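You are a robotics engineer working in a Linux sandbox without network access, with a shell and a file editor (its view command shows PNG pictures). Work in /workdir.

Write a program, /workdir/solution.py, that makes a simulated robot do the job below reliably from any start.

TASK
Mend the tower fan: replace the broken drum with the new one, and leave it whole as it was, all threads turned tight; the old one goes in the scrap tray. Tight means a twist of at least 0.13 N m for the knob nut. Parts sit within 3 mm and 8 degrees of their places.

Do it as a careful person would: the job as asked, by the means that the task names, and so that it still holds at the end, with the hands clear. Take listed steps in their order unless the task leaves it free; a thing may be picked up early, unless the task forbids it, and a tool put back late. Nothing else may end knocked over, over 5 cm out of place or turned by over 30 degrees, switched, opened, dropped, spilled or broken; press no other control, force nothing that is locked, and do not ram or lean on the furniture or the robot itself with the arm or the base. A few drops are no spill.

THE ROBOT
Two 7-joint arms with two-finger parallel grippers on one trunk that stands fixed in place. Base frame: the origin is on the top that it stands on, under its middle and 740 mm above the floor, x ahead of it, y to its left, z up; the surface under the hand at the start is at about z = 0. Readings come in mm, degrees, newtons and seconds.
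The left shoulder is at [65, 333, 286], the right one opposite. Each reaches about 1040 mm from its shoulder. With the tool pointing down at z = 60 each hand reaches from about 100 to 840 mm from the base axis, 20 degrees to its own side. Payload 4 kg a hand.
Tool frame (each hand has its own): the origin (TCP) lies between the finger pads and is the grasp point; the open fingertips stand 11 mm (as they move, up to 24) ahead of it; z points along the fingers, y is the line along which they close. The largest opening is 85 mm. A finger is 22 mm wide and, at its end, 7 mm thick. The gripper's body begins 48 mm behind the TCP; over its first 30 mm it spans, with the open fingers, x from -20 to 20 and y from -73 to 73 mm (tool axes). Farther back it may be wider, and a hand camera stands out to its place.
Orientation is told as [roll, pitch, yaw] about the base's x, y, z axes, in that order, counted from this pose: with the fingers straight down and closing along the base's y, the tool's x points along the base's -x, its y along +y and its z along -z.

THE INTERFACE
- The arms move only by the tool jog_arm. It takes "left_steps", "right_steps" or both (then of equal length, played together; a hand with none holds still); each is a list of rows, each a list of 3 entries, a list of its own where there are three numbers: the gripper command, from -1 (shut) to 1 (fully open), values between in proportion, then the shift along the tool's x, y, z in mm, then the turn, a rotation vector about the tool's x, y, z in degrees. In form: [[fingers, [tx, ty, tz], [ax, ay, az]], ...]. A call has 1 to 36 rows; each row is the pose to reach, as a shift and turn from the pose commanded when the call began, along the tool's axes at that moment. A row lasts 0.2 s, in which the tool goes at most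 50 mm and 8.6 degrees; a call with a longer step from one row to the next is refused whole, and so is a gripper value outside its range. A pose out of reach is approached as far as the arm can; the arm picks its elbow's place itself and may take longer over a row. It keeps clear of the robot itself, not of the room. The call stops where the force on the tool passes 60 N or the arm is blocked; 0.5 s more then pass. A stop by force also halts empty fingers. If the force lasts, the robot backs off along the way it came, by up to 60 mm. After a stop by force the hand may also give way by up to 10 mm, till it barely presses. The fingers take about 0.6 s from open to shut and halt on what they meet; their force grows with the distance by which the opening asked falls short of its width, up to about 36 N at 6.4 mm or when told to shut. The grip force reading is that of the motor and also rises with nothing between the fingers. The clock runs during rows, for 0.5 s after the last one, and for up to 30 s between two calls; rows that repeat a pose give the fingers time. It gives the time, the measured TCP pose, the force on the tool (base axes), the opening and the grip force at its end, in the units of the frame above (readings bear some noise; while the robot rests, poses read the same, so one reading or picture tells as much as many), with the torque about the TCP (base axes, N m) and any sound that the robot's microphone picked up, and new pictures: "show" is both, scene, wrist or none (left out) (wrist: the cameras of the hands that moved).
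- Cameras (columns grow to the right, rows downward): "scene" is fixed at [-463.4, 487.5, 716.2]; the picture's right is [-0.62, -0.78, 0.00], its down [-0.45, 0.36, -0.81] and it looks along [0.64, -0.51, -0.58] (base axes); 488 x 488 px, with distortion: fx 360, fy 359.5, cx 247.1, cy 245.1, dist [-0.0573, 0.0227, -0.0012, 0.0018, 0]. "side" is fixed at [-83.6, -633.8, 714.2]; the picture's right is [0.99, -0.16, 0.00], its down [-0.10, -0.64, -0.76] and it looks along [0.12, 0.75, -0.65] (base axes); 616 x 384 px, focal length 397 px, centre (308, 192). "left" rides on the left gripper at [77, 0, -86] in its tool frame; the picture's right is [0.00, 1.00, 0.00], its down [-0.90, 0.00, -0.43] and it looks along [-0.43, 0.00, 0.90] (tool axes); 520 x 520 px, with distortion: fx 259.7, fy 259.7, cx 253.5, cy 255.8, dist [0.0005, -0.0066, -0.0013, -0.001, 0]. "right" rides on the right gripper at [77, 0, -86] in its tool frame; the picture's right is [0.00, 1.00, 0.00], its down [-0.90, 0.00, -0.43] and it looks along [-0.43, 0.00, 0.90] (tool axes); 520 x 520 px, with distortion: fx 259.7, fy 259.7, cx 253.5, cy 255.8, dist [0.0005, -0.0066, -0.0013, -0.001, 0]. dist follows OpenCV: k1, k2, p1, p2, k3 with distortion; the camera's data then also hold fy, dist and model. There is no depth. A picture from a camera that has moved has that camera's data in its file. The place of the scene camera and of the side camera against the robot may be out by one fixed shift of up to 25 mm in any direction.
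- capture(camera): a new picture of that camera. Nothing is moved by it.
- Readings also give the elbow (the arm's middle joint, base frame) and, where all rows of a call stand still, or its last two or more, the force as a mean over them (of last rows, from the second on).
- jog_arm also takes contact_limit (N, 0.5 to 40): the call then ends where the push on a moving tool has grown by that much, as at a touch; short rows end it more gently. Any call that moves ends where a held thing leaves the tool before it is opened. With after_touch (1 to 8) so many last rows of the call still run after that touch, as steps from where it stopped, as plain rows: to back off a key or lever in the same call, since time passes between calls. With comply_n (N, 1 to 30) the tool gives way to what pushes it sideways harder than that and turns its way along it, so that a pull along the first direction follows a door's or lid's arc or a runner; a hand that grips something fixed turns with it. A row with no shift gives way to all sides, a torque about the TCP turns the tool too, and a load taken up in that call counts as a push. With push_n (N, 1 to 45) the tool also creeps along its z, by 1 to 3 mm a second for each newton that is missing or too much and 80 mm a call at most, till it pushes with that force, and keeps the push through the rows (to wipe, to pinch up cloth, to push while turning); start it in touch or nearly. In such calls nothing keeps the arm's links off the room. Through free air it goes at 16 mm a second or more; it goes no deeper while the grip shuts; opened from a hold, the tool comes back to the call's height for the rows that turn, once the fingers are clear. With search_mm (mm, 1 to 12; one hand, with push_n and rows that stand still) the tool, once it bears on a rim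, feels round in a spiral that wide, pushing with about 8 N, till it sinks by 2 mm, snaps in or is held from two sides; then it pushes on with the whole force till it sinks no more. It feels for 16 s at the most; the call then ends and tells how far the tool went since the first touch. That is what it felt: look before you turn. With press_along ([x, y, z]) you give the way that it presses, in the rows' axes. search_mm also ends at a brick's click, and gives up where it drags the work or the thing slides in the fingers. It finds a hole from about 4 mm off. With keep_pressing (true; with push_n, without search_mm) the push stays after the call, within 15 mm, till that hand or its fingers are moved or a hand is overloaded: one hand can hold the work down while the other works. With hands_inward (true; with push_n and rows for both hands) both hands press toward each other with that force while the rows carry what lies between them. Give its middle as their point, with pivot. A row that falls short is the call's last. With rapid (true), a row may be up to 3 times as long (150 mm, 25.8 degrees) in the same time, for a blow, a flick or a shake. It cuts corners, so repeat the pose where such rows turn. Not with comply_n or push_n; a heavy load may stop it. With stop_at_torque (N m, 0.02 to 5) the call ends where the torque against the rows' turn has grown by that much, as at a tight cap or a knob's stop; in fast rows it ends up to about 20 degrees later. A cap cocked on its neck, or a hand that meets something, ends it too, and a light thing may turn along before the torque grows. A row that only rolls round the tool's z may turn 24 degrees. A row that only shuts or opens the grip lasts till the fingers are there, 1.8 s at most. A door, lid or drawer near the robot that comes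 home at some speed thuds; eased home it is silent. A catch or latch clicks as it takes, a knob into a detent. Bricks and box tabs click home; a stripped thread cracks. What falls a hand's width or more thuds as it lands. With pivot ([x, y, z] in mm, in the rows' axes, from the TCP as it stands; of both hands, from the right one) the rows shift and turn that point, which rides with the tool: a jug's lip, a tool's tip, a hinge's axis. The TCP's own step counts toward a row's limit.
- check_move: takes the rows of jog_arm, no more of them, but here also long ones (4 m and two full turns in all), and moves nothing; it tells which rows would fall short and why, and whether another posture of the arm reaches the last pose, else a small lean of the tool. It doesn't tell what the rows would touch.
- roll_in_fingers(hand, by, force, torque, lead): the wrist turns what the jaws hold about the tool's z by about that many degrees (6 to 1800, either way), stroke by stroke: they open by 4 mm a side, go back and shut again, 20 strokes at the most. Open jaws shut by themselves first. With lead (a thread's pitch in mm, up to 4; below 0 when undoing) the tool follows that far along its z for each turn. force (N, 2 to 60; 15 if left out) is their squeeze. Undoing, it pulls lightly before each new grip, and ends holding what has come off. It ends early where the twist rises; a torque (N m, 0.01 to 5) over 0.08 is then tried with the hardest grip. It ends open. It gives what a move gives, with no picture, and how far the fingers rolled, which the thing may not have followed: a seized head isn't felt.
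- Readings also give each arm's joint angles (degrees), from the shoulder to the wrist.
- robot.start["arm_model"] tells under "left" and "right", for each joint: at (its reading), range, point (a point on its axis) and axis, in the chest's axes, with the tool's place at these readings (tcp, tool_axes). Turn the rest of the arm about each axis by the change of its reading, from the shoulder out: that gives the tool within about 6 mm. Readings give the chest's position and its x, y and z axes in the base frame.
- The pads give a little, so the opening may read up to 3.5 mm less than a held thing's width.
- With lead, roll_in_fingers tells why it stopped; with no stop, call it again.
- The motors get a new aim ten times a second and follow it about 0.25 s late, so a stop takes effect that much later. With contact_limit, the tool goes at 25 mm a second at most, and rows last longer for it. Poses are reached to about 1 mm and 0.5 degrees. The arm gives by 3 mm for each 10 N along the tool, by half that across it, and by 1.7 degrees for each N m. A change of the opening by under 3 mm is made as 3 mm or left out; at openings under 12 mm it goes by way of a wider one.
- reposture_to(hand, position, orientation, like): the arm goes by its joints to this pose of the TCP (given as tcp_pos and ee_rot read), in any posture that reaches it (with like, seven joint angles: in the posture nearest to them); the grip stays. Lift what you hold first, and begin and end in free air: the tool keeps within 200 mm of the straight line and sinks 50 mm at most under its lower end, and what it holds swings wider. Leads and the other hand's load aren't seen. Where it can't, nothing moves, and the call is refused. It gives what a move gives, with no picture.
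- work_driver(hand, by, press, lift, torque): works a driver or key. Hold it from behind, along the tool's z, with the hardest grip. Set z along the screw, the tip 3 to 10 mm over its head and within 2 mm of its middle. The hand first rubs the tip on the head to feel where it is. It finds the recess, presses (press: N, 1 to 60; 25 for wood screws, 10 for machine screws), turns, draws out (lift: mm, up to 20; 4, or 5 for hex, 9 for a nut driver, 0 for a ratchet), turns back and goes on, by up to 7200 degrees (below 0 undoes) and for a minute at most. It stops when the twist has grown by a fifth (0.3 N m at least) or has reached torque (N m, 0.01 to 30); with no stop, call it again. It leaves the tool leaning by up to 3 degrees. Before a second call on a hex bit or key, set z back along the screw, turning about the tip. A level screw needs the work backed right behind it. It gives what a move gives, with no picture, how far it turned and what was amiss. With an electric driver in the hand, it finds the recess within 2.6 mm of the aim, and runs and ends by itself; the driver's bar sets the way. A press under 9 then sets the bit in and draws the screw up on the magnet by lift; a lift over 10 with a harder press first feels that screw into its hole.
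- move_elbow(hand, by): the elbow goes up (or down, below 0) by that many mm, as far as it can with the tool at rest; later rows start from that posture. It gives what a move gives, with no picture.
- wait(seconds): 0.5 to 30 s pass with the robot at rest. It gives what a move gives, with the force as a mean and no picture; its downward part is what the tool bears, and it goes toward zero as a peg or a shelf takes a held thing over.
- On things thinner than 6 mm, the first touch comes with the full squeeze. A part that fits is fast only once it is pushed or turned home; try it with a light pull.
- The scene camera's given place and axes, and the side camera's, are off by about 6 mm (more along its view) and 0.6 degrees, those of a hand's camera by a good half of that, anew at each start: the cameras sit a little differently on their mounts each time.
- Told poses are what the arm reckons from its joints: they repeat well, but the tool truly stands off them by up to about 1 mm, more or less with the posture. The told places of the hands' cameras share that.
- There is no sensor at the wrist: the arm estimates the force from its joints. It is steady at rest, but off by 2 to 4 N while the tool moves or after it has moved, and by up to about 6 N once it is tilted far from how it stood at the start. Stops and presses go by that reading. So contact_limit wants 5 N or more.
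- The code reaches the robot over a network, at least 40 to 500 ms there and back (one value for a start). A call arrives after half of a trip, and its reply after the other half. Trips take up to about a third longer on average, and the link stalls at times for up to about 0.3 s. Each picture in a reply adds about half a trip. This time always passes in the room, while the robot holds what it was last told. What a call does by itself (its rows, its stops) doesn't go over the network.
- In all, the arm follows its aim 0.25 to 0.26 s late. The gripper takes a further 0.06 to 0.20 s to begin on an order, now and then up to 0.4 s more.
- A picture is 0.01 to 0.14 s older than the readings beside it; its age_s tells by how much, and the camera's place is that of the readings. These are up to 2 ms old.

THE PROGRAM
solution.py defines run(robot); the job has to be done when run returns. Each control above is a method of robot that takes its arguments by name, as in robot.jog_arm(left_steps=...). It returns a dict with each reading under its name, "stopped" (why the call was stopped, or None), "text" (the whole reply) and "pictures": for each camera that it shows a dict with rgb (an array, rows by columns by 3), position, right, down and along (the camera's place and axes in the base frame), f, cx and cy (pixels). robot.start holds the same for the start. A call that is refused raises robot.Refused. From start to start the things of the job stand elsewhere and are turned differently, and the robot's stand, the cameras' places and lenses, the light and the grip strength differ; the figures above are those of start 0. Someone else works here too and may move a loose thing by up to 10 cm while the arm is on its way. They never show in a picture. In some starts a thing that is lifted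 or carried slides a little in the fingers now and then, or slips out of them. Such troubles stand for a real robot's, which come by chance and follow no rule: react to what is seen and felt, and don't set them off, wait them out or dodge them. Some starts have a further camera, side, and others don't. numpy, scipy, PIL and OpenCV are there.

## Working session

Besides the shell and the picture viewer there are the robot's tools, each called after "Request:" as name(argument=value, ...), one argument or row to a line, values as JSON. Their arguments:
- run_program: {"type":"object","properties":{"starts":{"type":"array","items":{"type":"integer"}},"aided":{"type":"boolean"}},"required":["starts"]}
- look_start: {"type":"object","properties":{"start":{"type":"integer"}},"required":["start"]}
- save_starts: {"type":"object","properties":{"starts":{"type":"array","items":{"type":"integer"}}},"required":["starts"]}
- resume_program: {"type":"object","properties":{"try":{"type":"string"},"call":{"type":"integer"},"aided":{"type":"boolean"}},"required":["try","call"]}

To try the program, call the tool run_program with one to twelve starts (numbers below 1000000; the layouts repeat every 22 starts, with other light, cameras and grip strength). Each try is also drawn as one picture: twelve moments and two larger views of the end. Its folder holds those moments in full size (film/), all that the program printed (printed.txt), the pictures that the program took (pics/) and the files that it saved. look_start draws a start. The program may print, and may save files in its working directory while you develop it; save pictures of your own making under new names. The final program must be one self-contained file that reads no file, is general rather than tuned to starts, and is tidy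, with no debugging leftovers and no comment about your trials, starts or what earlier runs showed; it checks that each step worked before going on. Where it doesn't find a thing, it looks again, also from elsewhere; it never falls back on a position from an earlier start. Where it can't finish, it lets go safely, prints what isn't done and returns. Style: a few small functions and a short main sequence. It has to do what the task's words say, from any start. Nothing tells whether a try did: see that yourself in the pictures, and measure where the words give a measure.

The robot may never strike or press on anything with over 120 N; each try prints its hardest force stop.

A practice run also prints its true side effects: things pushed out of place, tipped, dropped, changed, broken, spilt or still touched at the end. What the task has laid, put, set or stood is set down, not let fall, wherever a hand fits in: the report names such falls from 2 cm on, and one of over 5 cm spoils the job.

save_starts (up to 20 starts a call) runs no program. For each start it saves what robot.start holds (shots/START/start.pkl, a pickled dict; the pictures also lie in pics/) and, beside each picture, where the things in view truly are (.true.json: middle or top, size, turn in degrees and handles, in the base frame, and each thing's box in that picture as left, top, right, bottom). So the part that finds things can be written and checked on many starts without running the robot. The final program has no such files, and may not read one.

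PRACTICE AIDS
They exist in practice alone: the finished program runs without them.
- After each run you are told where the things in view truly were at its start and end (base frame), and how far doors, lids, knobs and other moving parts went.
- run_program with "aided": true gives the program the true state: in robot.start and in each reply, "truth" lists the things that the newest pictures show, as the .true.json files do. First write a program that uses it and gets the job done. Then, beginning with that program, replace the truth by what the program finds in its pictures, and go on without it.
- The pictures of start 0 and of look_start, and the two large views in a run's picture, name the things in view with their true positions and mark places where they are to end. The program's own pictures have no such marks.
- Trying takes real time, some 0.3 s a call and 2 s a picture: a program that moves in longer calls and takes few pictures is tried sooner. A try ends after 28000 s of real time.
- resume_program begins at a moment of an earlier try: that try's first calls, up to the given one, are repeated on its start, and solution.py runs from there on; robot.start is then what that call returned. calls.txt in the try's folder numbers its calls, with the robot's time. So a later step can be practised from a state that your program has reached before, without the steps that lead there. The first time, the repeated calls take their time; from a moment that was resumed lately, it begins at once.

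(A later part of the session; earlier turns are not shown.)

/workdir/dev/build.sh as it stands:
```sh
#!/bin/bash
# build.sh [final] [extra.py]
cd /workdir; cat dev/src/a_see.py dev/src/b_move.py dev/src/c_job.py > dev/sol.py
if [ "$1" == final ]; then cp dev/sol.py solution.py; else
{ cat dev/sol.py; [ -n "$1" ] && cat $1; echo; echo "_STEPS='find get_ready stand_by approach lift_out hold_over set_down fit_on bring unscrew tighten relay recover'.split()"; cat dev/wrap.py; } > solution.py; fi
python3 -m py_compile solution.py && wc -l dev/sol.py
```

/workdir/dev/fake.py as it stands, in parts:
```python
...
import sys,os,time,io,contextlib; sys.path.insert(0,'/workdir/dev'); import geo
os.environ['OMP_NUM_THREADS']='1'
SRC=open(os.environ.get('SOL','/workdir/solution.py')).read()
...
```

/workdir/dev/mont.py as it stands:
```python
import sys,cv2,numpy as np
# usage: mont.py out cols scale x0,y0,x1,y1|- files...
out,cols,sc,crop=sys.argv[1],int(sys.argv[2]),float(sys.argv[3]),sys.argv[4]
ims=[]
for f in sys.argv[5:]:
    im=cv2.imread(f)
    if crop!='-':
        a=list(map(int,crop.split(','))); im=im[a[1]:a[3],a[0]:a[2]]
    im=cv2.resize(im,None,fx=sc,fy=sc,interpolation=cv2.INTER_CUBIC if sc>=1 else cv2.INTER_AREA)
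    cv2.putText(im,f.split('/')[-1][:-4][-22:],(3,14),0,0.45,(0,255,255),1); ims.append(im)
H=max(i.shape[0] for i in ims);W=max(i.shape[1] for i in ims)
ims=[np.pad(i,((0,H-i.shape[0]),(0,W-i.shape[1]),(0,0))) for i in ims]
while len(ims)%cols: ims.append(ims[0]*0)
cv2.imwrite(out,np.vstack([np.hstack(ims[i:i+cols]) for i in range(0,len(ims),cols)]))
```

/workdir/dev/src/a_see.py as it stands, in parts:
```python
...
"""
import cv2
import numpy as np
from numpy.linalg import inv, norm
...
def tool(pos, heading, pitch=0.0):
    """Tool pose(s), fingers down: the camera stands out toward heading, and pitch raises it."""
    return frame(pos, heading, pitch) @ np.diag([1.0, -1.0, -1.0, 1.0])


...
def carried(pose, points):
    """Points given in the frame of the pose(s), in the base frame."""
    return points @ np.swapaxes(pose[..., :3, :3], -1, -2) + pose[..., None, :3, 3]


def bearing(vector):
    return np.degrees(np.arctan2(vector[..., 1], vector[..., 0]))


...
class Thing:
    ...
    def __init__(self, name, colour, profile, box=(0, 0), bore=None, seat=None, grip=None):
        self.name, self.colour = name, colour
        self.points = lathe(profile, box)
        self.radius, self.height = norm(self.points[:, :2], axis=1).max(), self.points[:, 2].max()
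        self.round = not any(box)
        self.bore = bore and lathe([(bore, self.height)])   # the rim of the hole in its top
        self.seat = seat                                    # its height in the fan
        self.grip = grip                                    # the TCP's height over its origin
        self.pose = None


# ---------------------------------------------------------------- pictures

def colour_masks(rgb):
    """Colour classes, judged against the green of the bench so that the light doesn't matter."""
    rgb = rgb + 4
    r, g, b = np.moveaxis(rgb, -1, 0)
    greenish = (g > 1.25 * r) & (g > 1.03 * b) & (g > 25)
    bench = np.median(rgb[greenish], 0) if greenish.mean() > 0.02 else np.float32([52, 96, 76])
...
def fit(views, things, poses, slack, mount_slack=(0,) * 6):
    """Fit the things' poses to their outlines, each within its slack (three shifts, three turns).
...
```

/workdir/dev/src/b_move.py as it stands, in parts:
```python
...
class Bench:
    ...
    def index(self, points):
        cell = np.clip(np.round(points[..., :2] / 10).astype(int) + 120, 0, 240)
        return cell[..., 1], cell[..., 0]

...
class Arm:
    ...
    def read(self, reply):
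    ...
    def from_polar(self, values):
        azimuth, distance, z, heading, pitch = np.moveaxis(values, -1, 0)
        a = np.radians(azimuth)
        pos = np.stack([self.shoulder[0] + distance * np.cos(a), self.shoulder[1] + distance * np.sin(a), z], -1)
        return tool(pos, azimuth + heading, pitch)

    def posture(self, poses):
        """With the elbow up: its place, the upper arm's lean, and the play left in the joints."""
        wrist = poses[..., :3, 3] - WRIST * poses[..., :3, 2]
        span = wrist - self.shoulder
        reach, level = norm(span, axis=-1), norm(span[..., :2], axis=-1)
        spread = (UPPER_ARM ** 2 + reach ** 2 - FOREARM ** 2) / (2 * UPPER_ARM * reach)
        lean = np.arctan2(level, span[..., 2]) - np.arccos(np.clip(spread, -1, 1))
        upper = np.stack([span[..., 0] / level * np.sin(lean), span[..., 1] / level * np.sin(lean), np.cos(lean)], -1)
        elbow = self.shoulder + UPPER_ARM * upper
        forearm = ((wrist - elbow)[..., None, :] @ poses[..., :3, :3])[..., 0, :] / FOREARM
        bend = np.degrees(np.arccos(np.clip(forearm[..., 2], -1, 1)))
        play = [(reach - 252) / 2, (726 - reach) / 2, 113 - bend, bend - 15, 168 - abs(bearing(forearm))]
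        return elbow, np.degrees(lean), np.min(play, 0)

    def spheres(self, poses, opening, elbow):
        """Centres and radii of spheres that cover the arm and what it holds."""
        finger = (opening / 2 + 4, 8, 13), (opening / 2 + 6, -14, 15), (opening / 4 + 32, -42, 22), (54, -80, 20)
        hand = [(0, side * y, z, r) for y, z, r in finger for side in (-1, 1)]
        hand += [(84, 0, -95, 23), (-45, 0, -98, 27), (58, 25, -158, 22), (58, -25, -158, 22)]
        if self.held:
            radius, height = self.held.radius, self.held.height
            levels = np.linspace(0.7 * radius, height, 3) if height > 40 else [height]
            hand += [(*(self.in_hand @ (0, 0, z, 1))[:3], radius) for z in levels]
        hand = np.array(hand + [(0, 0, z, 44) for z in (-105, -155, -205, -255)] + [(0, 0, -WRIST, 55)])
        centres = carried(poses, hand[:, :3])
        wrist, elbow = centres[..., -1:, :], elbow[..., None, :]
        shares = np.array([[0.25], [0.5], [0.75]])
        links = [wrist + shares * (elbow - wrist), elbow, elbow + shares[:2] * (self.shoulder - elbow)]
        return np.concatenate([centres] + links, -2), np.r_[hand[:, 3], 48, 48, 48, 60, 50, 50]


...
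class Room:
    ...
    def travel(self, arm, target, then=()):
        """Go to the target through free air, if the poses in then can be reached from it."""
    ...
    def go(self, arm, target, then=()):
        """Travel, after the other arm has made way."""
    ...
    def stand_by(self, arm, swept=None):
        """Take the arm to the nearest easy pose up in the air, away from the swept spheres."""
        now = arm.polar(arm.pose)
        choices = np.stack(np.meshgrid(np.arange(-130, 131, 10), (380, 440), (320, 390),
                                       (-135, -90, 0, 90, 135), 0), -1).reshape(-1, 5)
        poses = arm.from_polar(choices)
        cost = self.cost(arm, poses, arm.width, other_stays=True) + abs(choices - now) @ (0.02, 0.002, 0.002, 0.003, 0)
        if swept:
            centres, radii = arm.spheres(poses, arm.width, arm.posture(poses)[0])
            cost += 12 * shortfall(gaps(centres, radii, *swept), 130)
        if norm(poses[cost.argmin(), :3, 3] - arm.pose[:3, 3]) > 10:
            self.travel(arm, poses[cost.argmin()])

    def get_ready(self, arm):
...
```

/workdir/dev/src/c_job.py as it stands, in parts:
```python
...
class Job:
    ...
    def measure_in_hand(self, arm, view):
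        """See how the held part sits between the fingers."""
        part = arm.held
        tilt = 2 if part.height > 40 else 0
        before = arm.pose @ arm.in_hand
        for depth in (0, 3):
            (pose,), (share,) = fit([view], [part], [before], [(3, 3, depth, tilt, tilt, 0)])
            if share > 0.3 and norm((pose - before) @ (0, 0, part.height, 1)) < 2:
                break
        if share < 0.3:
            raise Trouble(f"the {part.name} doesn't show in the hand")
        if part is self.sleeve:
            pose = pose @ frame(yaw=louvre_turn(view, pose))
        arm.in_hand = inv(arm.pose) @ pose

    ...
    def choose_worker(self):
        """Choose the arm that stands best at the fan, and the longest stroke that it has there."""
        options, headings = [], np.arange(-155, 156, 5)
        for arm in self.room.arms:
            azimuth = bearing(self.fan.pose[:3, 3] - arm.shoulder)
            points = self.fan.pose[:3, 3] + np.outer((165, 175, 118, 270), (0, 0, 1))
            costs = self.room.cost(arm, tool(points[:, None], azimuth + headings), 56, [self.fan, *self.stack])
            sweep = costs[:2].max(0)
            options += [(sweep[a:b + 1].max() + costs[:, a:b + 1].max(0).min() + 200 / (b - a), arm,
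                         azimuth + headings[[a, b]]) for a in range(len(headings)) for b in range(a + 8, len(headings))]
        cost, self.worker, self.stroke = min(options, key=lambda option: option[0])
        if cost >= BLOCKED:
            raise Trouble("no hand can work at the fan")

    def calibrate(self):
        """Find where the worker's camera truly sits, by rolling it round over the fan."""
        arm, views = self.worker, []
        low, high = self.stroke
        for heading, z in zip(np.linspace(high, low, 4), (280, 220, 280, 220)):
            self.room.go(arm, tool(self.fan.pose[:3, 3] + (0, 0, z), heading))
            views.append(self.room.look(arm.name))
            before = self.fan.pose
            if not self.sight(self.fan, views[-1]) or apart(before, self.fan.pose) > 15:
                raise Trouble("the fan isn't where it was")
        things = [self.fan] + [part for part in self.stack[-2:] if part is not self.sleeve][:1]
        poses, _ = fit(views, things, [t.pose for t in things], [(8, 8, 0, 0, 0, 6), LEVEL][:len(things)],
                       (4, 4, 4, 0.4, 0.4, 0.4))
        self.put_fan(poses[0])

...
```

```bash
cd /workdir; for s in 1 6 11 21 7; do echo == $s; grep -v "capture\|  fit" fake/$s/log.txt | tail -14 | cut -c1-200; done; grep -n "plan\|relay\|> bring\|searc" fake/1/log.txt | cut -c1-200
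```

```text
== 1
 287.5 #210    jog_ r 1  ([-0.0, -0.0, 4.0], [-0.0, 0.0, 0.0]) -> [125.7, 150.2, 25.0] [0.0, 0.0, -70.0] F [0, 0, 0] Tz 0 w 82.0 q [0, 45, 0, 0, 0, 0, 28]  ['']
 288.4 #211    jog_ r 1  ([0.0, 0.0, 0.0], [0.0, 0.0, 0.0]) -> [125.7, 150.2, 25.0] [0.0, 0.0, -70.0] F [0, 0, 0] Tz 0 w 57.5 q [0, 45, 0, 0, 0, 0, 28]  ['']
 288.4 #211 > lift_out right top plate
 289.9 #212    jog_ r 4  ([-0.0, -0.0, -50.0], [0.0, 0.0, -0.0]) -> [125.7, 150.2, 75.0] [0.0, 0.0, -70.0] F [0, 0, 0] Tz 0 w 57.5 q [0, 39, 0, 0, 0, 0, 28]  ['']
 289.9 #213 = measure_in_hand top plate [125.8, 150.5, 50.0] y80.0 t0.0 inhand [0.3, 0.2, 25.0] y30.0 t0.0  cpu 0.1
 289.9 #213 > hold_over right on_fan
 289.9 #213 = route right 7 rows to [65.0, 462.0, 191.0, 61.0, 0.0] maxcost 104.0 cpu 0.4
 289.9 #213 = route right 8 rows to [65.0, 462.0, 191.0, 61.0, 0.0] maxcost 104.0 cpu 0.4
 289.9 #214    move r 0 {'by': 250}  -> [125.7, 150.2, 75.0] [0.0, 0.0, -70.0] F [0, 0, 0] Tz 0 w 57.5 q [0, 39, 0, 0, 0, 0, 28]  ['']
 289.9 #214 = route right 7 rows to [65.0, 462.0, 191.0, 61.0, 0.0] maxcost 104.0 cpu 0.3
 289.9 #214 = route right 11 rows to [65.0, 462.0, 191.0, 61.0, 0.0] maxcost 104.0 cpu 0.4
 289.9 #214 ! TROUBLE in hold_over the right hand finds no way
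 289.9 #214 ! TROUBLE in bring the right hand finds no way
 289.9 #214 END real 39 cpu 39
== 6
 180.7 #116 > lift_out left sleeve
 183.4 #117    jog_ l 10  ([-0.0, -0.0, -144.0], [0.0, 0.0, 0.0]) -> [140.8, -30.9, 264.0] [0.0, 0.0, -166.0] F [0, 0, 0] Tz 0 w 57.5 q [0, 11, 0, 0, 0, 0, -91]  ['']
 183.4 #118 = measure_in_hand sleeve [144.9, -31.7, 166.0] y24.0 t1.7 inhand [3.8, 1.7, 98.0] y-10.0 t1.7  cpu 0.2
 183.4 #118 > hold_over left on_bench
 183.4 #118 > stand_by right 
 183.4 #118 = route right 20 rows to [100.0, 440.0, 390.0, 0.0, 0.0] maxcost 220.1 cpu 0.4
 183.4 #118 = route right 26 rows to [100.0, 440.0, 390.0, 0.0, 0.0] maxcost 216.1 cpu 0.9
 183.4 #119    move r 0 {'by': 250}  -> [389.2, -140.0, 390.0] [0.0, 0.0, -150.0] F [0, 0, 0] Tz 0 w 85.0 q [0, 9, 0, 0, 0, 0, 0]  ['']
 183.4 #119 = route right 32 rows to [100.0, 440.0, 390.0, 0.0, 0.0] maxcost 221.5 cpu 0.3
 183.4 #119 = route right 18 rows to [100.0, 440.0, 390.0, 0.0, 0.0] maxcost 214.6 cpu 0.4
 183.4 #119 ! TROUBLE in stand_by the right hand finds no way
 183.4 #119 ! TROUBLE in hold_over the right hand finds no way
 183.4 #119 ! TROUBLE in bring the right hand finds no way
 183.4 #119 END real 22 cpu 135
== 11
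 208.5 #139    jog_ l 1  ([-0.0, 0.0, 4.0], [0.0, -0.0, 0.0]) -> [86.0, -90.8, 116.1] [0.0, -0.0, 80.1] F [0, 0, 0] Tz 0 w 66.0 q [0, 29, 0, 0, 0, 0, 13]  ['']
 209.4 #140    jog_ l 1  ([0.0, 0.0, 0.0], [0.0, 0.0, 0.0]) -> [86.0, -90.8, 116.1] [0.0, -0.0, 80.1] F [0, 0, 0] Tz 0 w 41.5 q [0, 29, 0, 0, 0, 0, 13]  ['']
 209.4 #140 > lift_out left broken drum
 212.1 #141    jog_ l 10  ([-0.0, 0.0, -135.1], [-0.0, 0.0, -0.0]) -> [86.1, -90.9, 251.2] [0.0, -0.0, 80.1] F [0, 0, 0] Tz 0 w 41.5 q [0, 18, 0, 0, 0, 0, 13]  ['']
 212.1 #142 = measure_in_hand broken drum [86.0, -91.1, 166.1] y-120.0 t0.8 inhand [0.2, 0.1, 85.1] y20.1 t0.8  cpu 0.1
 212.1 #142 > hold_over left <lambda>
 212.1 #142 = route left 17 rows to [-133.0, 451.0, 135.0, 33.0, 1.0] maxcost 166.5 cpu 0.4
 212.1 #142 = route left 18 rows to [-133.0, 451.0, 135.0, 33.0, 1.0] maxcost 158.8 cpu 0.4
 212.1 #143    move l 0 {'by': 250}  -> [86.1, -90.9, 251.2] [0.0, -0.0, 80.1] F [0, 0, 0] Tz 0 w 41.5 q [0, 18, 0, 0, 0, 0, 13]  ['']
 212.1 #143 = route left 14 rows to [-133.0, 451.0, 135.0, 33.0, 1.0] maxcost 168.7 cpu 0.4
 212.1 #143 = route left 24 rows to [-133.0, 451.0, 135.0, 33.0, 1.0] maxcost 152.7 cpu 0.5
 212.1 #143 ! TROUBLE in hold_over the left hand finds no way
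 212.1 #143 ! TROUBLE in bring the left hand finds no way
 212.1 #143 END real 35 cpu 205
== 21
   6.3 #9 = choose_worker right [-44.3, 80.7] cpu 0.1
   6.3 #9 > stand_by left 
   6.3 #9 = route left 9 rows to [70.0, 440.0, 320.0, 135.0, 0.0] maxcost 0.1 cpu 0.4
   8.8 #11    jog_ l 9  ([140.9, 251.1, 57.4], [0.0, 0.0, -25.0]) -> [210.5, 743.5, 320.0] [0.0, 0.0, 25.0] F [0, 0, 0] Tz 0 w 85.0 q [0, 18, 0, 0, 0, 0, -135]  ['']
   8.8 #11 = route right 7 rows to [81.0, 555.0, 280.0, 0.0, 0.0] maxcost 0.8 cpu 1.3
  10.9 #13    jog_ r 7  ([169.4, -4.0, 92.1], [-9.0, -24.0, 39.0]) -> [149.5, 217.5, 280.0] [0.0, 0.0, -99.3] F [0, 0, 0] Tz 0 w 85.0 q [0, 35, 0, 0, 0, 0, 0]  ['']
  10.9 #14 = sight fan True [149.3, 218.8, 0.0] y-165.8 t0.0  cpu 0.1
  10.9 #14 = route right 7 rows to [81.0, 556.0, 220.0, -42.0, 0.0] maxcost 108.1 cpu 0.8
  10.9 #14 = route right 9 rows to [81.0, 556.0, 220.0, -42.0, 0.0] maxcost 108.1 cpu 0.8
  10.9 #15    move r 0 {'by': 250}  -> [149.5, 217.5, 280.0] [0.0, 0.0, -99.3] F [0, 0, 0] Tz 0 w 85.0 q [0, 35, 0, 0, 0, 0, 0]  ['']
  10.9 #15 = route right 10 rows to [81.0, 556.0, 220.0, -42.0, 0.0] maxcost 108.1 cpu 0.4
  10.9 #15 = route right 8 rows to [81.0, 556.0, 220.0, -42.0, 0.0] maxcost 108.1 cpu 0.4
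  10.9 #15 ! TROUBLE in calibrate the right hand finds no way
  10.9 #15 END real 11 cpu 391
== 7
  18.2 #15    jog_ l 16  ([-17.4, 69.5, -100.3], [-50.0, -0.0, 108.0]) -> [453.7, -40.4, 375.3] [0.0, 24.6, 161.3] F [0, 0, 0] Tz 0 w 85.0 q [0, 16, 0, 0, 0, 0, -25]  ['']
  21.9 #16    jog_ l 15  ([-193.7, 106.3, 3.1], [-47.0, 0.0, 101.0]) -> [254.0, -85.0, 291.8] [-0.0, 25.0, 50.0] F [0, 0, 0] Tz 0 w 85.0 q [0, 18, 0, 0, 0, 0, 65]  ['']
  21.9 #17 = sight scrap tray False None  cpu 0.1
  21.9 #17 = route left 9 rows to [-33.0, 231.0, 292.0, -147.0, 25.0] maxcost 0.4 cpu 0.4
  24.4 #19    jog_ l 9  ([-200.8, 185.6, -93.7], [-21.0, 0.0, 45.0]) -> [254.3, 204.0, 291.8] [-0.0, 25.0, -0.0] F [0, 0, 0] Tz 0 w 85.0 q [0, 8, 0, 0, 0, 0, 147]  ['']
  24.4 #20 = sight scrap tray False None  cpu 0.0
  24.4 #20 = route left 8 rows to [-80.0, 350.0, 292.0, -80.0, 25.0] maxcost 0.1 cpu 0.6
  26.7 #22    jog_ l 8  ([119.8, -218.8, 55.9], [8.0, -0.0, -18.0]) -> [122.1, -14.8, 291.8] [-0.0, 25.0, 20.0] F [0, 0, 0] Tz 0 w 85.0 q [0, 9, 0, 0, 0, 0, 80]  ['']
  26.7 #23 = sight scrap tray False None  cpu 0.1
  26.7 #23 = route left 13 rows to [-63.0, 509.0, 292.0, -7.0, 25.0] maxcost 0.0 cpu 0.5
  30.0 #25    jog_ l 13  ([-113.9, -159.7, -53.1], [38.0, -0.0, -82.0]) -> [294.8, -121.9, 291.9] [-0.0, 25.0, 110.0] F [0, 0, 0] Tz 0 w 85.0 q [0, 13, 0, 0, 0, 0, 7]  ['']
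  30.0 #26 = sight scrap tray False None  cpu 0.1
  30.0 #26 ! TROUBLE in find the scrap tray is not to be found
  30.0 #26 END real 7 cpu 125
124: 146.2 #87 > bring top plate on_bench
125: 146.2 #87 = plan top plate cost 0.8 right [0.0, 0.0, 25.0] y120.0 t0.0 cpu 0.2
155: 162.3 #104 > bring sleeve on_bench
156: 162.3 #104 = plan sleeve cost 1.0 right [0.0, 0.0, 98.0] y100.0 t0.0 cpu 0.3
189: 182.7 #123 > bring broken drum in_tray
190: 182.7 #123 = plan broken drum cost 152.3 right [0.0, 0.0, 85.0] y80.0 t0.0 cpu 0.0
191: 182.7 #123 > relay broken drum in_tray
192: 182.7 #123 = plan broken drum cost 1.4 right [0.0, 0.0, 85.0] y80.0 t0.0 cpu 0.2
222: 200.2 #140 = plan broken drum cost 1.3 left [0.0, 0.0, 85.0] y90.0 t0.0 cpu 0.2
260: 227.7 #161 > bring new drum on_fan
261: 227.7 #161 = plan new drum cost 1.2 right [0.0, 0.0, 85.0] y80.0 t0.0 cpu 0.0
300: 256.5 #183 > bring sleeve on_fan
301: 256.5 #183 = plan sleeve cost 0.4 right [0.0, 0.0, 98.0] y0.0 t0.0 cpu 0.0
332: 279.1 #201    jog_ r 2 {'push_n': 8, 'search_mm': 3} ([0.0, 0.0, 0.0], [0.0, 0.0, 0.0]) -> [254.7, 91.6, 119.9] [-0.4, -1.4, -84.0] F [0, 0, 0] Tz 0 w 57.5 q [0, 34, 0, 0, 0, 0, 31]  ['']
338: 281.3 #204 > bring top plate on_fan
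339: 281.3 #204 = plan top plate cost 0.3 right [0.0, 0.0, 25.0] y30.0 t0.0 cpu 0.0
```

```bash
cd /workdir; python3 - <<'E'
p='dev/src/b_move.py'; s=open(p).read()
s=s.replace("""            radius, height = self.held.radius, self.held.height
            levels = np.linspace(0.7 * radius, height, 3) if height > 40 else [height]
            hand +=""","""            radius, height = self.held.radius, self.held.height
            levels = np.linspace(0.7 * radius, height, 1 + int(height / 40))
            hand +=""")
s=s.replace("""        play = [(reach - 252) / 2, (726 - reach) / 2, 113 - bend, bend - 15, 168 - abs(bearing(forearm))]
""","""        inward = bearing(span) * -np.sign(self.shoulder[1])
        play = [(reach - 252) / 2, (726 - reach) / 2, 113 - bend, bend - 15, 168 - abs(bearing(forearm)), 115 - inward]
""")
s=s.replace("""        if norm(poses[cost.argmin(), :3, 3] - arm.pose[:3, 3]) > 10:
            self.travel(arm, poses[cost.argmin()])
""","""        ways = arm.from_polar(np.linspace(now, choices, 6)[1:-1])
        best = poses[(cost + self.cost(arm, ways, arm.width, other_stays=True).max(0) / 8).argmin()]
        if norm(best[:3, 3] - arm.pose[:3, 3]) > 10:
            self.travel(arm, best)
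""")
open(p,'w').write(s)
p='dev/src/a_see.py'; s=open(p).read()
s=s.replace("""        self.pose = None

""","""        self.pose = None

    def placed(self, pose):
        \"\"\"A copy whose points are given in the frame in which the thing has this pose.\"\"\"
        other = copy(self)
        other.points = carried(pose, self.points)
        other.bore = None if self.bore is None else carried(pose, self.bore)
        return other

""")
s=s.replace("import cv2\n","from copy import copy\n\nimport cv2\n")
open(p,'w').write(s)
p='dev/src/c_job.py'; s=open(p).read()
a=s.index("        tilt = 2 if part.height"); b=s.index("        if share < 0.3:")
s=s[:a]+"""        firm, slid = (fit([view], [part.placed(arm.in_hand)], [arm.pose], [slack])
                      for slack in ((3, 2, 0, 0, 0, 0), (3, 2, 4, 0, 3, 0)))
        (pose,), (share,) = slid if slid[1] > firm[1] + 0.15 else firm
        pose = pose @ arm.in_hand
"""+s[b:]
a=s.index("        low, high = self.stroke\n        for heading, z in zip"); b=s.index("            views.append(")
s=s[:a]+"""        azimuth = bearing(self.fan.pose[:3, 3] - arm.shoulder)
        for heading, z in ((145, 280), (50, 220), (-50, 280), (-145, 220)):
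            headings, heights = np.meshgrid(np.arange(-155, 156, 10), np.arange(205, 300, 15))
            poses = tool(self.fan.pose[:3, 3] + heights[..., None] * (0, 0, 1), azimuth + headings)
            cost = self.room.cost(arm, poses, arm.width) + abs(headings - heading) / 30 + abs(heights - z) / 100
            self.room.go(arm, poses.reshape(-1, 4, 4)[cost.argmin()])
"""+s[b:]
open(p,'w').write(s)
E
dev/build.sh; export MALLOC_MMAP_THRESHOLD_=2000000000 MALLOC_TRIM_THRESHOLD_=2000000000 OPENBLAS_NUM_THREADS=1; sed -i "s/^os.environ\['OMP_NUM_THREADS'\]='1'//" dev/fake.py
cat > dev/fk <<'E'
#!/bin/bash
export MALLOC_MMAP_THRESHOLD_=2000000000 MALLOC_TRIM_THRESHOLD_=2000000000 OPENBLAS_NUM_THREADS=1; exec python3 /workdir/dev/fake.py "$@"
E
chmod +x dev/fk; time PICS=1 dev/fk 7 1 3 6 11 21; python3 dev/mont.py pics/m.png 3 0.6 - $(ls fake/7/*.png | head -3)
```

```text
1018 dev/sol.py
7 FAIL t30 cpu8 lifts 0 {} Not done: the scrap tray is not to be found | 
1 OK t422 cpu38 lifts 9 {'play': (20, '#0'), 'fall': (25, '#154')} 
3 OK t464 cpu38 lifts 9 {'fall': (25, '#193'), 'leaflet': (12, '#152')} 
6 OK t416 cpu27 lifts 8 {'edge': (-39, '#0'), 'play': (15, '#2'), 'arms': (24, '#169'), 'fall': (25, '#177')} 
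11 OK t464 cpu30 lifts 9 {'fall': (25, '#184'), 'leaflet': (13, '#143')} 
21 OK t531 cpu27 lifts 9 {'fall': (24, '#253')} 
real	1m34.147s
user	2m28.160s
sys	0m18.281s
```

Request:
run_program(
  starts=[0,1,2,3,6,7,8,11,13,17,19,21],
  aided=true,
)

```text
start 0: the program ran to its end; ended at 595 s after 304 calls; force stops 0; side effects: none; picture: runs/017_start0/film.png
truly, at the start (base frame, mm): tower fan foot middle [159.0, 67.0, 74.0], turned -62.0 degrees; drum middle [112.0, 232.0, 45.0], turned -49.0 degrees; louvre sleeve middle [159.0, 67.0, 75.0], turned -62.0 degrees; top plate middle [159.0, 67.0, 131.0], turned -62.0 degrees; knob nut middle [159.0, 67.0, 147.0], turned -62.0 degrees; broken drum middle [159.0, 67.0, 76.0], turned -62.0 degrees; scrap tray top [31.0, -187.0, 4.0], turned -79.0 degrees; tower fan leaflet middle [393.0, 262.0, 133.0], turned -74.0 degrees; blower drum carton middle [450.0, -320.0, 55.0], turned -88.0 degrees
truly, at the end (base frame, mm): tower fan foot middle [160.0, 67.0, 74.0], turned -57.0 degrees; drum middle [159.0, 67.0, 76.0], turned -95.0 degrees; louvre sleeve middle [159.0, 67.0, 75.0], turned -57.0 degrees; top plate middle [159.0, 67.0, 131.0], turned -58.0 degrees; knob nut middle [160.0, 67.0, 147.0], turned -164.0 degrees; broken drum middle [32.0, -186.0, 49.0], turned 21.0 degrees; scrap tray top [31.0, -187.0, 4.0], turned -79.0 degrees; tower fan leaflet middle [393.0, 262.0, 133.0], turned -74.0 degrees; scrap tray middle [31.0, -187.0, 14.0], turned -79.0 degrees

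start 1: the program ran to its end; ended at 302 s after 157 calls; force stops 0; side effects: none; picture: runs/017_start1/film.png
truly, at the start (base frame, mm): tower fan foot middle [254.0, 89.0, 74.0], turned -174.0 degrees; drum middle [217.0, -101.0, 45.0], turned -71.0 degrees; louvre sleeve middle [254.0, 89.0, 75.0], turned -174.0 degrees; top plate middle [254.0, 89.0, 131.0], turned -174.0 degrees; knob nut middle [254.0, 89.0, 147.0], turned -174.0 degrees; broken drum middle [254.0, 89.0, 76.0], turned -174.0 degrees; scrap tray top [74.0, -174.0, 4.0], turned -70.0 degrees; tower fan leaflet middle [487.0, 24.0, 133.0], turned -84.0 degrees; scrap tray middle [74.0, -174.0, 14.0], turned -70.0 degrees
truly, at the end (base frame, mm): tower fan foot middle [255.0, 90.0, 74.0], turned -170.0 degrees; drum middle [217.0, -101.0, 45.0], turned -71.0 degrees; louvre sleeve middle [300.0, 298.0, 53.0], turned -171.0 degrees; top plate middle [124.0, 124.0, 7.0], turned 169.0 degrees; knob nut middle [274.0, 224.0, 9.0], turned 138.0 degrees; broken drum middle [123.0, 23.0, 45.0], turned -139.0 degrees; scrap tray top [74.0, -174.0, 4.0], turned -70.0 degrees; tower fan leaflet middle [487.0, 24.0, 133.0], turned -84.0 degrees; scrap tray middle [74.0, -174.0, 14.0], turned -70.0 degrees; blower drum carton middle [500.0, -420.0, 55.0], turned -88.0 degrees
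Not done: the broken drum has been moved

start 2: the program ran to its end; ended at 287 s after 148 calls; force stops 0; side effects: none; picture: runs/017_start2/film.png
truly, at the start (base frame, mm): tower fan foot middle [63.0, 147.0, 74.0], turned 117.0 degrees; drum middle [235.0, 224.0, 45.0], turned 117.0 degrees; louvre sleeve middle [63.0, 147.0, 75.0], turned 117.0 degrees; top plate middle [63.0, 147.0, 131.0], turned 117.0 degrees; knob nut middle [63.0, 147.0, 147.0], turned 117.0 degrees; broken drum middle [63.0, 147.0, 76.0], turned 117.0 degrees; scrap tray top [186.0, 528.0, 4.0], turned 79.0 degrees; scrap tray middle [186.0, 528.0, 14.0], turned 79.0 degrees
truly, at the end (base frame, mm): tower fan foot middle [64.0, 149.0, 74.0], turned 116.0 degrees; drum middle [235.0, 224.0, 45.0], turned 117.0 degrees; louvre sleeve middle [150.0, -76.0, 53.0], turned 97.0 degrees; top plate middle [175.0, 25.0, 7.0], turned 120.0 degrees; knob nut middle [199.0, 100.0, 9.0], turned 57.0 degrees; broken drum middle [223.0, -51.0, 45.0], turned 114.0 degrees; scrap tray top [186.0, 528.0, 4.0], turned 79.0 degrees
Not done: the left hand finds no way

start 3: the program ran to its end; ended at 573 s after 296 calls; force stops 0; side effects: none; picture: runs/017_start3/film.png
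truly, at the start (base frame, mm): tower fan foot middle [233.0, -200.0, 74.0], turned -23.0 degrees; drum middle [49.0, -152.0, 45.0], turned 145.0 degrees; louvre sleeve middle [233.0, -200.0, 75.0], turned -23.0 degrees; top plate middle [233.0, -200.0, 131.0], turned -23.0 degrees; knob nut middle [233.0, -200.0, 147.0], turned -23.0 degrees; broken drum middle [233.0, -200.0, 76.0], turned -23.0 degrees; scrap tray top [363.0, -390.0, 4.0], turned 171.0 degrees; tower fan leaflet middle [395.0, -86.0, 133.0], turned -49.0 degrees; scrap tray middle [363.0, -390.0, 14.0], turned 171.0 degrees
truly, at the end (base frame, mm): tower fan foot middle [235.0, -202.0, 74.0], turned -19.0 degrees; drum middle [235.0, -202.0, 76.0], turned 146.0 degrees; louvre sleeve middle [235.0, -202.0, 75.0], turned -21.0 degrees; top plate middle [234.0, -202.0, 131.0], turned -13.0 degrees; knob nut middle [235.0, -202.0, 147.0], turned -82.0 degrees; broken drum middle [364.0, -390.0, 49.0], turned 178.0 degrees; scrap tray top [363.0, -390.0, 4.0], turned 171.0 degrees; tower fan leaflet middle [395.0, -86.0, 133.0], turned -49.0 degrees

start 6: the program ran to its end; ended at 361 s after 199 calls; force stops 0; side effects: none; picture: runs/017_start6/film.png
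truly, at the start (base frame, mm): tower fan foot middle [141.0, -31.0, 74.0], turned 114.0 degrees; drum middle [11.0, -160.0, 45.0], turned 74.0 degrees; louvre sleeve middle [141.0, -31.0, 75.0], turned 114.0 degrees; top plate middle [141.0, -31.0, 131.0], turned 114.0 degrees; knob nut middle [141.0, -31.0, 147.0], turned 114.0 degrees; broken drum middle [141.0, -31.0, 76.0], turned 114.0 degrees; scrap tray top [157.0, 151.0, 4.0], turned 101.0 degrees
truly, at the end (base frame, mm): tower fan foot middle [141.0, -31.0, 74.0], turned 115.0 degrees; drum middle [141.0, -31.0, 76.0], turned 40.0 degrees; louvre sleeve middle [140.0, -32.0, 75.0], turned 114.0 degrees; top plate middle [57.0, -146.0, 7.0], turned 120.0 degrees; knob nut middle [202.0, -150.0, 9.0], turned 65.0 degrees; broken drum middle [173.0, 128.0, 49.0], turned 31.0 degrees; scrap tray top [157.0, 151.0, 4.0], turned 101.0 degrees; scrap tray middle [157.0, 151.0, 14.0], turned 101.0 degrees; tower fan leaflet middle [-244.0, -139.0, 133.0], turned 85.0 degrees
Not done: the fingers missed the top plate

start 7: the program ran to its end; ended at 349 s after 208 calls; force stops 0; side effects: none; picture: runs/017_start7/film.png
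truly, at the start (base frame, mm): tower fan foot middle [119.0, -187.0, 74.0], turned -62.0 degrees; drum middle [215.0, -336.0, 45.0], turned 79.0 degrees; louvre sleeve middle [119.0, -187.0, 75.0], turned -62.0 degrees; top plate middle [119.0, -187.0, 131.0], turned -62.0 degrees; knob nut middle [119.0, -187.0, 147.0], turned -62.0 degrees; scrap tray top [169.0, -607.0, 4.0], turned -91.0 degrees; tower fan leaflet middle [450.0, -351.0, 133.0], turned -84.0 degrees; blower drum carton middle [500.0, -720.0, 55.0], turned -88.0 degrees
truly, at the end (base frame, mm): tower fan foot middle [118.0, -189.0, 74.0], turned -61.0 degrees; drum middle [215.0, -336.0, 45.0], turned 79.0 degrees; louvre sleeve middle [276.0, -49.0, 53.0], turned -85.0 degrees; top plate middle [177.0, -49.0, 7.0], turned -82.0 degrees; knob nut middle [225.0, -123.0, 9.0], turned 144.0 degrees; broken drum middle [150.0, 52.0, 45.0], turned -61.0 degrees; scrap tray top [169.0, -607.0, 4.0], turned -91.0 degrees
Not done: the broken drum has been moved

start 8: the program ran to its end; ended at 423 s after 238 calls; force stops 0; side effects: tw sleeve is still touched; picture: runs/017_start8/film.png
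truly, at the start (base frame, mm): tower fan foot middle [20.0, 174.0, 74.0], turned -26.0 degrees; drum middle [183.0, 160.0, 45.0], turned 169.0 degrees; louvre sleeve middle [20.0, 174.0, 75.0], turned -26.0 degrees; top plate middle [20.0, 174.0, 131.0], turned -26.0 degrees; knob nut middle [20.0, 174.0, 147.0], turned -26.0 degrees; scrap tray top [206.0, -147.0, 4.0], turned -76.0 degrees; tower fan leaflet middle [440.0, 206.0, 133.0], turned -109.0 degrees
truly, at the end (base frame, mm): tower fan foot middle [16.0, 176.0, 74.0], turned -16.0 degrees; drum middle [16.0, 177.0, 76.0], turned 173.0 degrees; louvre sleeve middle [16.0, 176.0, 213.0], turned -17.0 degrees; top plate middle [200.0, 276.0, 7.0], turned -20.0 degrees; knob nut middle [175.0, 50.0, 9.0], turned -175.0 degrees; broken drum middle [218.0, -145.0, 49.0], turned -15.0 degrees; scrap tray top [206.0, -147.0, 4.0], turned -76.0 degrees
Not done: the sleeve doesn't go home

start 11: the program ran to its end; ended at 211 s after 81 calls; force stops 0; side effects: none; picture: runs/017_start11/film.png
truly, at the start (base frame, mm): tower fan foot middle [86.0, -91.0, 74.0], turned -30.0 degrees; drum middle [186.0, -181.0, 45.0], turned 158.0 degrees; louvre sleeve middle [86.0, -91.0, 75.0], turned -30.0 degrees; top plate middle [86.0, -91.0, 131.0], turned -30.0 degrees; knob nut middle [86.0, -91.0, 147.0], turned -30.0 degrees; scrap tray top [395.0, -453.0, 4.0], turned -16.0 degrees; scrap tray middle [395.0, -453.0, 14.0], turned -16.0 degrees; tower fan leaflet middle [230.0, 29.0, 133.0], turned -45.0 degrees
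truly, at the end (base frame, mm): tower fan foot middle [86.0, -92.0, 74.0], turned -28.0 degrees; drum middle [186.0, -181.0, 45.0], turned 158.0 degrees; louvre sleeve middle [86.0, -92.0, 75.0], turned -28.0 degrees; top plate middle [86.0, -92.0, 131.0], turned -28.0 degrees; knob nut middle [-3.0, -177.0, 9.0], turned 20.0 degrees; broken drum middle [86.0, -92.0, 76.0], turned -28.0 degrees; scrap tray top [395.0, -453.0, 4.0], turned -16.0 degrees; scrap tray middle [395.0, -453.0, 14.0], turned -16.0 degrees; tower fan leaflet middle [230.0, 29.0, 133.0], turned -45.0 degrees
Not done: the left hand was held up: stopped in row 18 (left hand): the held thing left the tool; the commanded pose is now the measured one

start 13: the program ran to its end; ended at 270 s after 148 calls; force stops 0; side effects: none; picture: runs/017_start13/film.png
truly, at the start (base frame, mm): tower fan foot middle [321.0, -248.0, 74.0], turned -28.0 degrees; drum middle [187.0, -312.0, 45.0], turned 82.0 degrees; louvre sleeve middle [321.0, -248.0, 75.0], turned -28.0 degrees; top plate middle [321.0, -248.0, 131.0], turned -28.0 degrees; knob nut middle [321.0, -248.0, 147.0], turned -28.0 degrees; broken drum middle [321.0, -248.0, 76.0], turned -28.0 degrees; scrap tray top [260.0, -516.0, 4.0], turned -142.0 degrees; tower fan leaflet middle [520.0, -195.0, 133.0], turned -89.0 degrees; scrap tray middle [260.0, -516.0, 14.0], turned -142.0 degrees; blower drum carton middle [500.0, -720.0, 55.0], turned -88.0 degrees
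truly, at the end (base frame, mm): tower fan foot middle [322.0, -249.0, 74.0], turned -28.0 degrees; drum middle [187.0, -312.0, 45.0], turned 82.0 degrees; louvre sleeve middle [324.0, -50.0, 53.0], turned -52.0 degrees; top plate middle [175.0, -172.0, 7.0], turned -29.0 degrees; knob nut middle [274.0, -125.0, 9.0], turned -68.0 degrees; broken drum middle [199.0, -75.0, 45.0], turned -30.0 degrees; scrap tray top [260.0, -516.0, 4.0], turned -142.0 degrees; scrap tray middle [260.0, -516.0, 14.0], turned -142.0 degrees; tower fan leaflet middle [520.0, -195.0, 133.0], turned -89.0 degrees; blower drum carton middle [500.0, -720.0, 55.0], turned -88.0 degrees
Not done: the right hand finds no way

start 17: the program ran to its end; ended at 594 s after 320 calls; force stops 0; side effects: none; picture: runs/017_start17/film.png
truly, at the start (base frame, mm): tower fan foot middle [226.0, 71.0, 74.0], turned -96.0 degrees; drum middle [72.0, 221.0, 45.0], turned -9.0 degrees; louvre sleeve middle [226.0, 71.0, 75.0], turned -96.0 degrees; top plate middle [226.0, 71.0, 131.0], turned -96.0 degrees; knob nut middle [226.0, 71.0, 147.0], turned -96.0 degrees; broken drum middle [226.0, 71.0, 76.0], turned -96.0 degrees; scrap tray top [112.0, -158.0, 4.0], turned -61.0 degrees; tower fan leaflet middle [420.0, 230.0, 133.0], turned -97.0 degrees; blower drum carton middle [500.0, -320.0, 55.0], turned -88.0 degrees; scrap tray middle [112.0, -158.0, 14.0], turned -61.0 degrees
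truly, at the end (base frame, mm): tower fan foot middle [226.0, 70.0, 74.0], turned -92.0 degrees; drum middle [226.0, 71.0, 76.0], turned -1.0 degrees; louvre sleeve middle [225.0, 71.0, 75.0], turned -92.0 degrees; top plate middle [226.0, 71.0, 131.0], turned -93.0 degrees; knob nut middle [226.0, 70.0, 147.0], turned -150.0 degrees; broken drum middle [113.0, -158.0, 49.0], turned -11.0 degrees; scrap tray top [112.0, -158.0, 4.0], turned -61.0 degrees; tower fan leaflet middle [420.0, 230.0, 133.0], turned -97.0 degrees; scrap tray middle [112.0, -158.0, 14.0], turned -61.0 degrees

start 19: the program ran to its end; ended at 549 s after 275 calls; force stops 0; side effects: none; picture: runs/017_start19/film.png
truly, at the start (base frame, mm): tower fan foot middle [107.0, 136.0, 74.0], turned -80.0 degrees; drum middle [156.0, 35.0, 45.0], turned -92.0 degrees; louvre sleeve middle [107.0, 136.0, 75.0], turned -80.0 degrees; top plate middle [107.0, 136.0, 131.0], turned -80.0 degrees; knob nut middle [107.0, 136.0, 147.0], turned -80.0 degrees; scrap tray top [148.0, -104.0, 4.0], turned -73.0 degrees; tower fan leaflet middle [418.0, 215.0, 133.0], turned -102.0 degrees; scrap tray middle [148.0, -104.0, 14.0], turned -73.0 degrees
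truly, at the end (base frame, mm): tower fan foot middle [108.0, 136.0, 74.0], turned -81.0 degrees; drum middle [108.0, 136.0, 76.0], turned -94.0 degrees; louvre sleeve middle [108.0, 136.0, 75.0], turned -80.0 degrees; top plate middle [108.0, 136.0, 131.0], turned -81.0 degrees; knob nut middle [108.0, 136.0, 147.0], turned -104.0 degrees; broken drum middle [149.0, -106.0, 49.0], turned -54.0 degrees; scrap tray top [148.0, -104.0, 4.0], turned -73.0 degrees; scrap tray middle [148.0, -104.0, 14.0], turned -73.0 degrees; tower fan leaflet middle [418.0, 215.0, 133.0], turned -102.0 degrees

start 21: the program ran to its end; ended at 831 s after 684 calls; force stops 0; side effects: none; picture: runs/017_start21/film.png
truly, at the start (base frame, mm): tower fan foot middle [149.0, 218.0, 74.0], turned -76.0 degrees; drum middle [307.0, 44.0, 45.0], turned -144.0 degrees; louvre sleeve middle [149.0, 218.0, 75.0], turned -76.0 degrees; top plate middle [149.0, 218.0, 131.0], turned -76.0 degrees; knob nut middle [149.0, 218.0, 147.0], turned -76.0 degrees; broken drum middle [149.0, 218.0, 76.0], turned -76.0 degrees; scrap tray top [66.0, -161.0, 4.0], turned -79.0 degrees; tower fan leaflet middle [426.0, 334.0, 133.0], turned -78.0 degrees; blower drum carton middle [450.0, -270.0, 55.0], turned -88.0 degrees
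truly, at the end (base frame, mm): tower fan foot middle [148.0, 218.0, 74.0], turned -77.0 degrees; drum middle [148.0, 218.0, 76.0], turned 180.0 degrees; louvre sleeve middle [147.0, 218.0, 75.0], turned -77.0 degrees; top plate middle [148.0, 218.0, 131.0], turned -78.0 degrees; knob nut middle [148.0, 218.0, 151.0], turned -53.0 degrees; broken drum middle [65.0, -162.0, 49.0], turned 92.0 degrees; scrap tray top [66.0, -161.0, 4.0], turned -79.0 degrees; scrap tray middle [66.0, -161.0, 14.0], turned -79.0 degrees; tower fan leaflet middle [426.0, 334.0, 133.0], turned -78.0 degrees
```

```bash
cd /workdir; head -12 fake/7/log.txt | cut -c1-200
```

```text
   0.0 #0 > get_ready left
   0.0 #0 > get_ready right
   0.0 #0 > find scrap tray 
   0.0 #0 = route right 6 rows to [-57.0, 366.0, 320.0, -123.0, 0.0] maxcost 0.2 cpu 1.2
   1.9 #2    jog_ r 6  ([130.3, -127.5, 83.5], [0.0, 0.0, -0.0]) -> [262.0, -636.0, 320.0] [0.0, 0.0, 0.0] F [0, 0, 0] Tz 0 w 85.0 q [0, 8, 0, 0, 0, 0, -123]  ['']
   1.9 #3    capture right
   1.9 #3    fit [('scrap tray', '[154.3, -622.5, 0.0] y-1.1 t0.0', 0.41)]
   1.9 #3 = sight scrap tray False None  cpu 0.1
   1.9 #3 = route left 4 rows to [-41.0, 446.0, 292.0, -129.0, 25.0] maxcost 0.0 cpu 0.6
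   3.4 #5    jog_ l 4  ([64.3, 61.8, 95.3], [2.0, 25.0, -10.0]) -> [395.2, 35.1, 291.9] [0.0, 25.0, 10.0] F [0, 0, 0] Tz 0 w 85.0 q [0, 33, 0, 0, 0, 0, 129]  ['']
   3.4 #6    capture left
   3.4 #6    fit [('scrap tray', '[178.0, -153.0, 0.0] y0.0 t0.0', 0.0)]
```

```bash
cd /workdir; cat > dev/lg <<'E'
#!/bin/bash
# lg RUN START [n] : compact tail of log
f=/workdir/runs/$1_start$2/log.txt
sed -e 's/ q \[[^]]*\]//' -e 's/\.0\([],]\)/\1/g' -e 's/, /,/g' -e 's/ cpu [0-9.]*//' -e 's/  */ /g' -e 's/; the commanded pose is now.*//' $f | grep -v "capture" | if [ -n "$4" ]; then awk -v a=$3 -v b=$4 '{n=substr($2,2)+0; if(n>=a&&n<=b)print}'; else tail -${3:-20}; fi | cut -c1-${W:-210}
E
chmod +x dev/lg; for s in 1 7; do echo == $s; dev/lg 017 $s 22; done; echo == 2;  dev/lg 017 2 9;  echo == 13;  dev/lg 017 13 9
```

```text
== 1
 283.4 #143 jog_ r 3 ([0.2,-0.3,-70.1],[-0,0,0]) -> [123.3,23.7,153.7] [-0.2,0.1,39.7] F [1.6,0.9,-0.3] Tz 0.06 w 66.0 
 283.4 #144 fit [('broken drum','[123.8,23.3,0] y130.0 t0.0',0.93)]
 283.4 #144 = sight broken drum True [123.8,23.3,0] y130.0 t0.0 TRUE [123,23] z0.0 y-139.0 t0
 283.4 #144 = plan broken drum cost 1.6 left [0,0,85] y-120.0 t0.0
 283.4 #144 > approach left broken drum 
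 283.4 #144 > stand_by right 
 283.4 #144 = route right 13 rows to [20,380,390,135,0] maxcost 0.1
 288.2 #146 jog_ r 13 ([-82.5,-360.3,-234.8],[-0,-0,65]) -> [415.3,-201.8,389.7] [0,-0.2,-25.3] F [-1.5,-0.1,-1] Tz 0.04 w 66.0 
 288.2 #146 = route left 25 rows to [-78,313,155,88,0] maxcost 0.0
 293.1 #148 jog_ l 13 ([416.4,-94.2,-21.5],[-2,-2,-77]) -> [410.4,152.2,341.3] [-0.2,-2.5,161.9] F [-0.2,-0.8,-2.7] Tz -0.04 w 66.5 
 297.0 #149 jog_ l 12 ([-224.1,212.3,195.5],[-1,2,-28]) -> [123.2,21.8,156.8] [0.1,-0.3,-170.1] F [-0.2,0.1,-0.5] Tz -0.11 w 66.5 
 297.0 #150 fit [('broken drum','[127.4,25.7,0] y130.0 t0.0',0.37)]
 297.0 #150 fit [('broken drum','[127.4,25.8,0] y0.0 t0.0',0.36)]
 297.0 #150 = sight broken drum False [123.8,23.3,0] y130.0 t0.0 TRUE [123,23] z0.0 y-139.0 t0
 297.0 #150 > find broken drum
 297.0 #154 = route left 6 rows to [-68,379,320,38,0] maxcost 0.0
 301.3 #156 jog_ l 6 ([69.4,56,-163.5],[0,0,40]) -> [201.8,-20.3,320] [0.2,0.3,150.1] F [-1.7,0.7,-0.6] Tz -0.1 w 66.5 
 301.3 #157 fit [('broken drum','[129.1,24.5,0] y130.0 t0.0',0.78)]
 301.3 #157 = sight broken drum True [129.1,24.5,0] y130.0 t0.0 TRUE [123,23] z0.0 y-139.0 t0
 301.3 #157 ! TROUBLE in approach the broken drum has been moved
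 301.3 #157 ! TROUBLE in bring the broken drum has been moved
 301.3 #157 END real 698
== 7
 330.4 #194 jog_ l 3 ([-0.1,-0,-69.9],[0,-0,0]) -> [150.7,51.4,155.6] [0.3,-0.4,-160.2] F [0,0.9,-1.2] Tz -0.19 w 66.4 
 330.4 #195 fit [('broken drum','[150.2,50.9,0] y-150.0 t0.0',0.84)]
 330.4 #195 = sight broken drum True [150.2,50.9,0] y-150.0 t0.0 TRUE [150,52] z0.0 y-61.0 t0
 330.4 #195 = plan broken drum cost 1.3 right [0,0,85] y-140.0 t0.0
 330.4 #195 > approach right broken drum 
 330.4 #195 > stand_by left 
 330.4 #195 = route left 11 rows to [-20,380,320,90,0] maxcost 0.0
 334.8 #197 jog_ l 11 ([300.1,-48.4,-166.8],[0,0,-50]) -> [416.9,199.5,320.8] [0,0,-109.8] F [0.4,1.6,0.2] Tz -0.18 w 66.4 
 334.8 #197 = route right 25 rows to [77,391,155,-7,0] maxcost 0.3
 339.8 #199 jog_ r 13 ([336.5,188.4,117.6],[9,-12,-27]) -> [394.5,-183.2,327] [0.1,13.1,-61.2] F [-0.5,-2.8,-0.6] Tz -0.03 w 65.9 
 342.9 #200 jog_ r 12 ([275.1,-101.9,241],[-6,-12,49]) -> [148.8,50.2,155.7] [0,0,-109.9] F [-0.8,-1.4,0.5] Tz -0.18 w 65.9 
 342.9 #201 fit [('broken drum','[147.7,50.6,0] y-150.0 t0.0',0.24)]
 342.9 #201 fit [('broken drum','[147.7,50.6,0] y0.0 t0.0',0.26)]
 342.9 #201 = sight broken drum False [150.2,50.9,0] y-150.0 t0.0 TRUE [150,52] z0.0 y-61.0 t0
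 342.9 #201 > find broken drum
 342.9 #205 = route right 5 rows to [77,388,320,-7,0] maxcost 0.0
 348.4 #207 jog_ r 5 ([-2.7,-0.3,-164.5],[-0,0,0]) -> [147.8,49.1,320.1] [0,0,-109.8] F [-0.2,-2.2,-0.2] Tz -0.2 w 65.9 
 348.4 #208 fit [('broken drum','[147.9,52.3,0] y-150.0 t0.0',0.87)]
 348.4 #208 = sight broken drum True [147.9,52.3,0] y-150.0 t0.0 TRUE [150,52] z0.0 y-61.0 t0
 348.4 #208 ! TROUBLE in approach the broken drum has been moved
 348.4 #208 ! TROUBLE in bring the broken drum has been moved
 348.4 #208 END real 795
== 2
 282.7 #145 CHECK left hand would fall short: row 10,11 (row 10: the arm would meet the robot's body; short by 47.0 mm and 407.0 degrees; another posture of the arm reaches the last pose)
 285.0 #146 move l 0 {'by': 250} -> [137.2,763.4,389.7] [-0.1,0.1,34.9] F [-2.4,-0.5,-1] Tz -0.07 w 85.2 ['left hand out of reach,approached as far as the arm can: row 1']
 285.0 #146 = route left 53 rows to [-67,414,155,-83,0] maxcost 0.2
 285.0 #147 CHECK left hand would fall short: row 11 (row 11: joint 2,6 at its end (1 is at the shoulder); short by 105.0 mm and 349.0 degrees; another posture of the arm reaches the last pose)
 285.0 #147 = route left 49 rows to [-67,414,155,-83,0] maxcost 0.0
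 285.0 #148 CHECK left hand would fall short: row 10,11 (row 10: the arm would meet the robot's body; short by 54.0 mm and 399.0 degrees; another posture of the arm reaches the last pose)
 285.0 #148 ! TROUBLE in approach the left hand finds no way
 285.0 #148 ! TROUBLE in bring the left hand finds no way
 285.0 #148 END real 672
== 13
 266.4 #145 CHECK right hand would fall short: row 10 (row 10: the arm would meet the robot's body; short by 57.0 mm and 335.0 degrees; another posture of the arm reaches the last pose)
 268.3 #146 move r 0 {'by': 250} -> [416.9,-459.6,320.7] [-0.2,0,25.1] F [0.8,0.2,-0.8] Tz 0.12 w 85.3 ['right hand out of reach,approached as far as the arm can: row 1']
 268.3 #146 = route right 49 rows to [61,291,155,149,0] maxcost 0.2
 268.3 #147 CHECK right hand would fall short: row 10 (row 10: the arm would meet the robot's body; short by 18.0 mm and 345.0 degrees; another posture of the arm reaches the last pose)
 268.3 #147 = route right 49 rows to [61,291,155,149,0] maxcost 0.0
 268.3 #148 CHECK right hand would fall short: row 10 (row 10: the arm would meet the robot's body; short by 68.0 mm and 346.0 degrees; another posture of the arm reaches the last pose)
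 268.3 #148 ! TROUBLE in approach the right hand finds no way
 268.3 #148 ! TROUBLE in bring the right hand finds no way
 268.3 #148 END real 650
```

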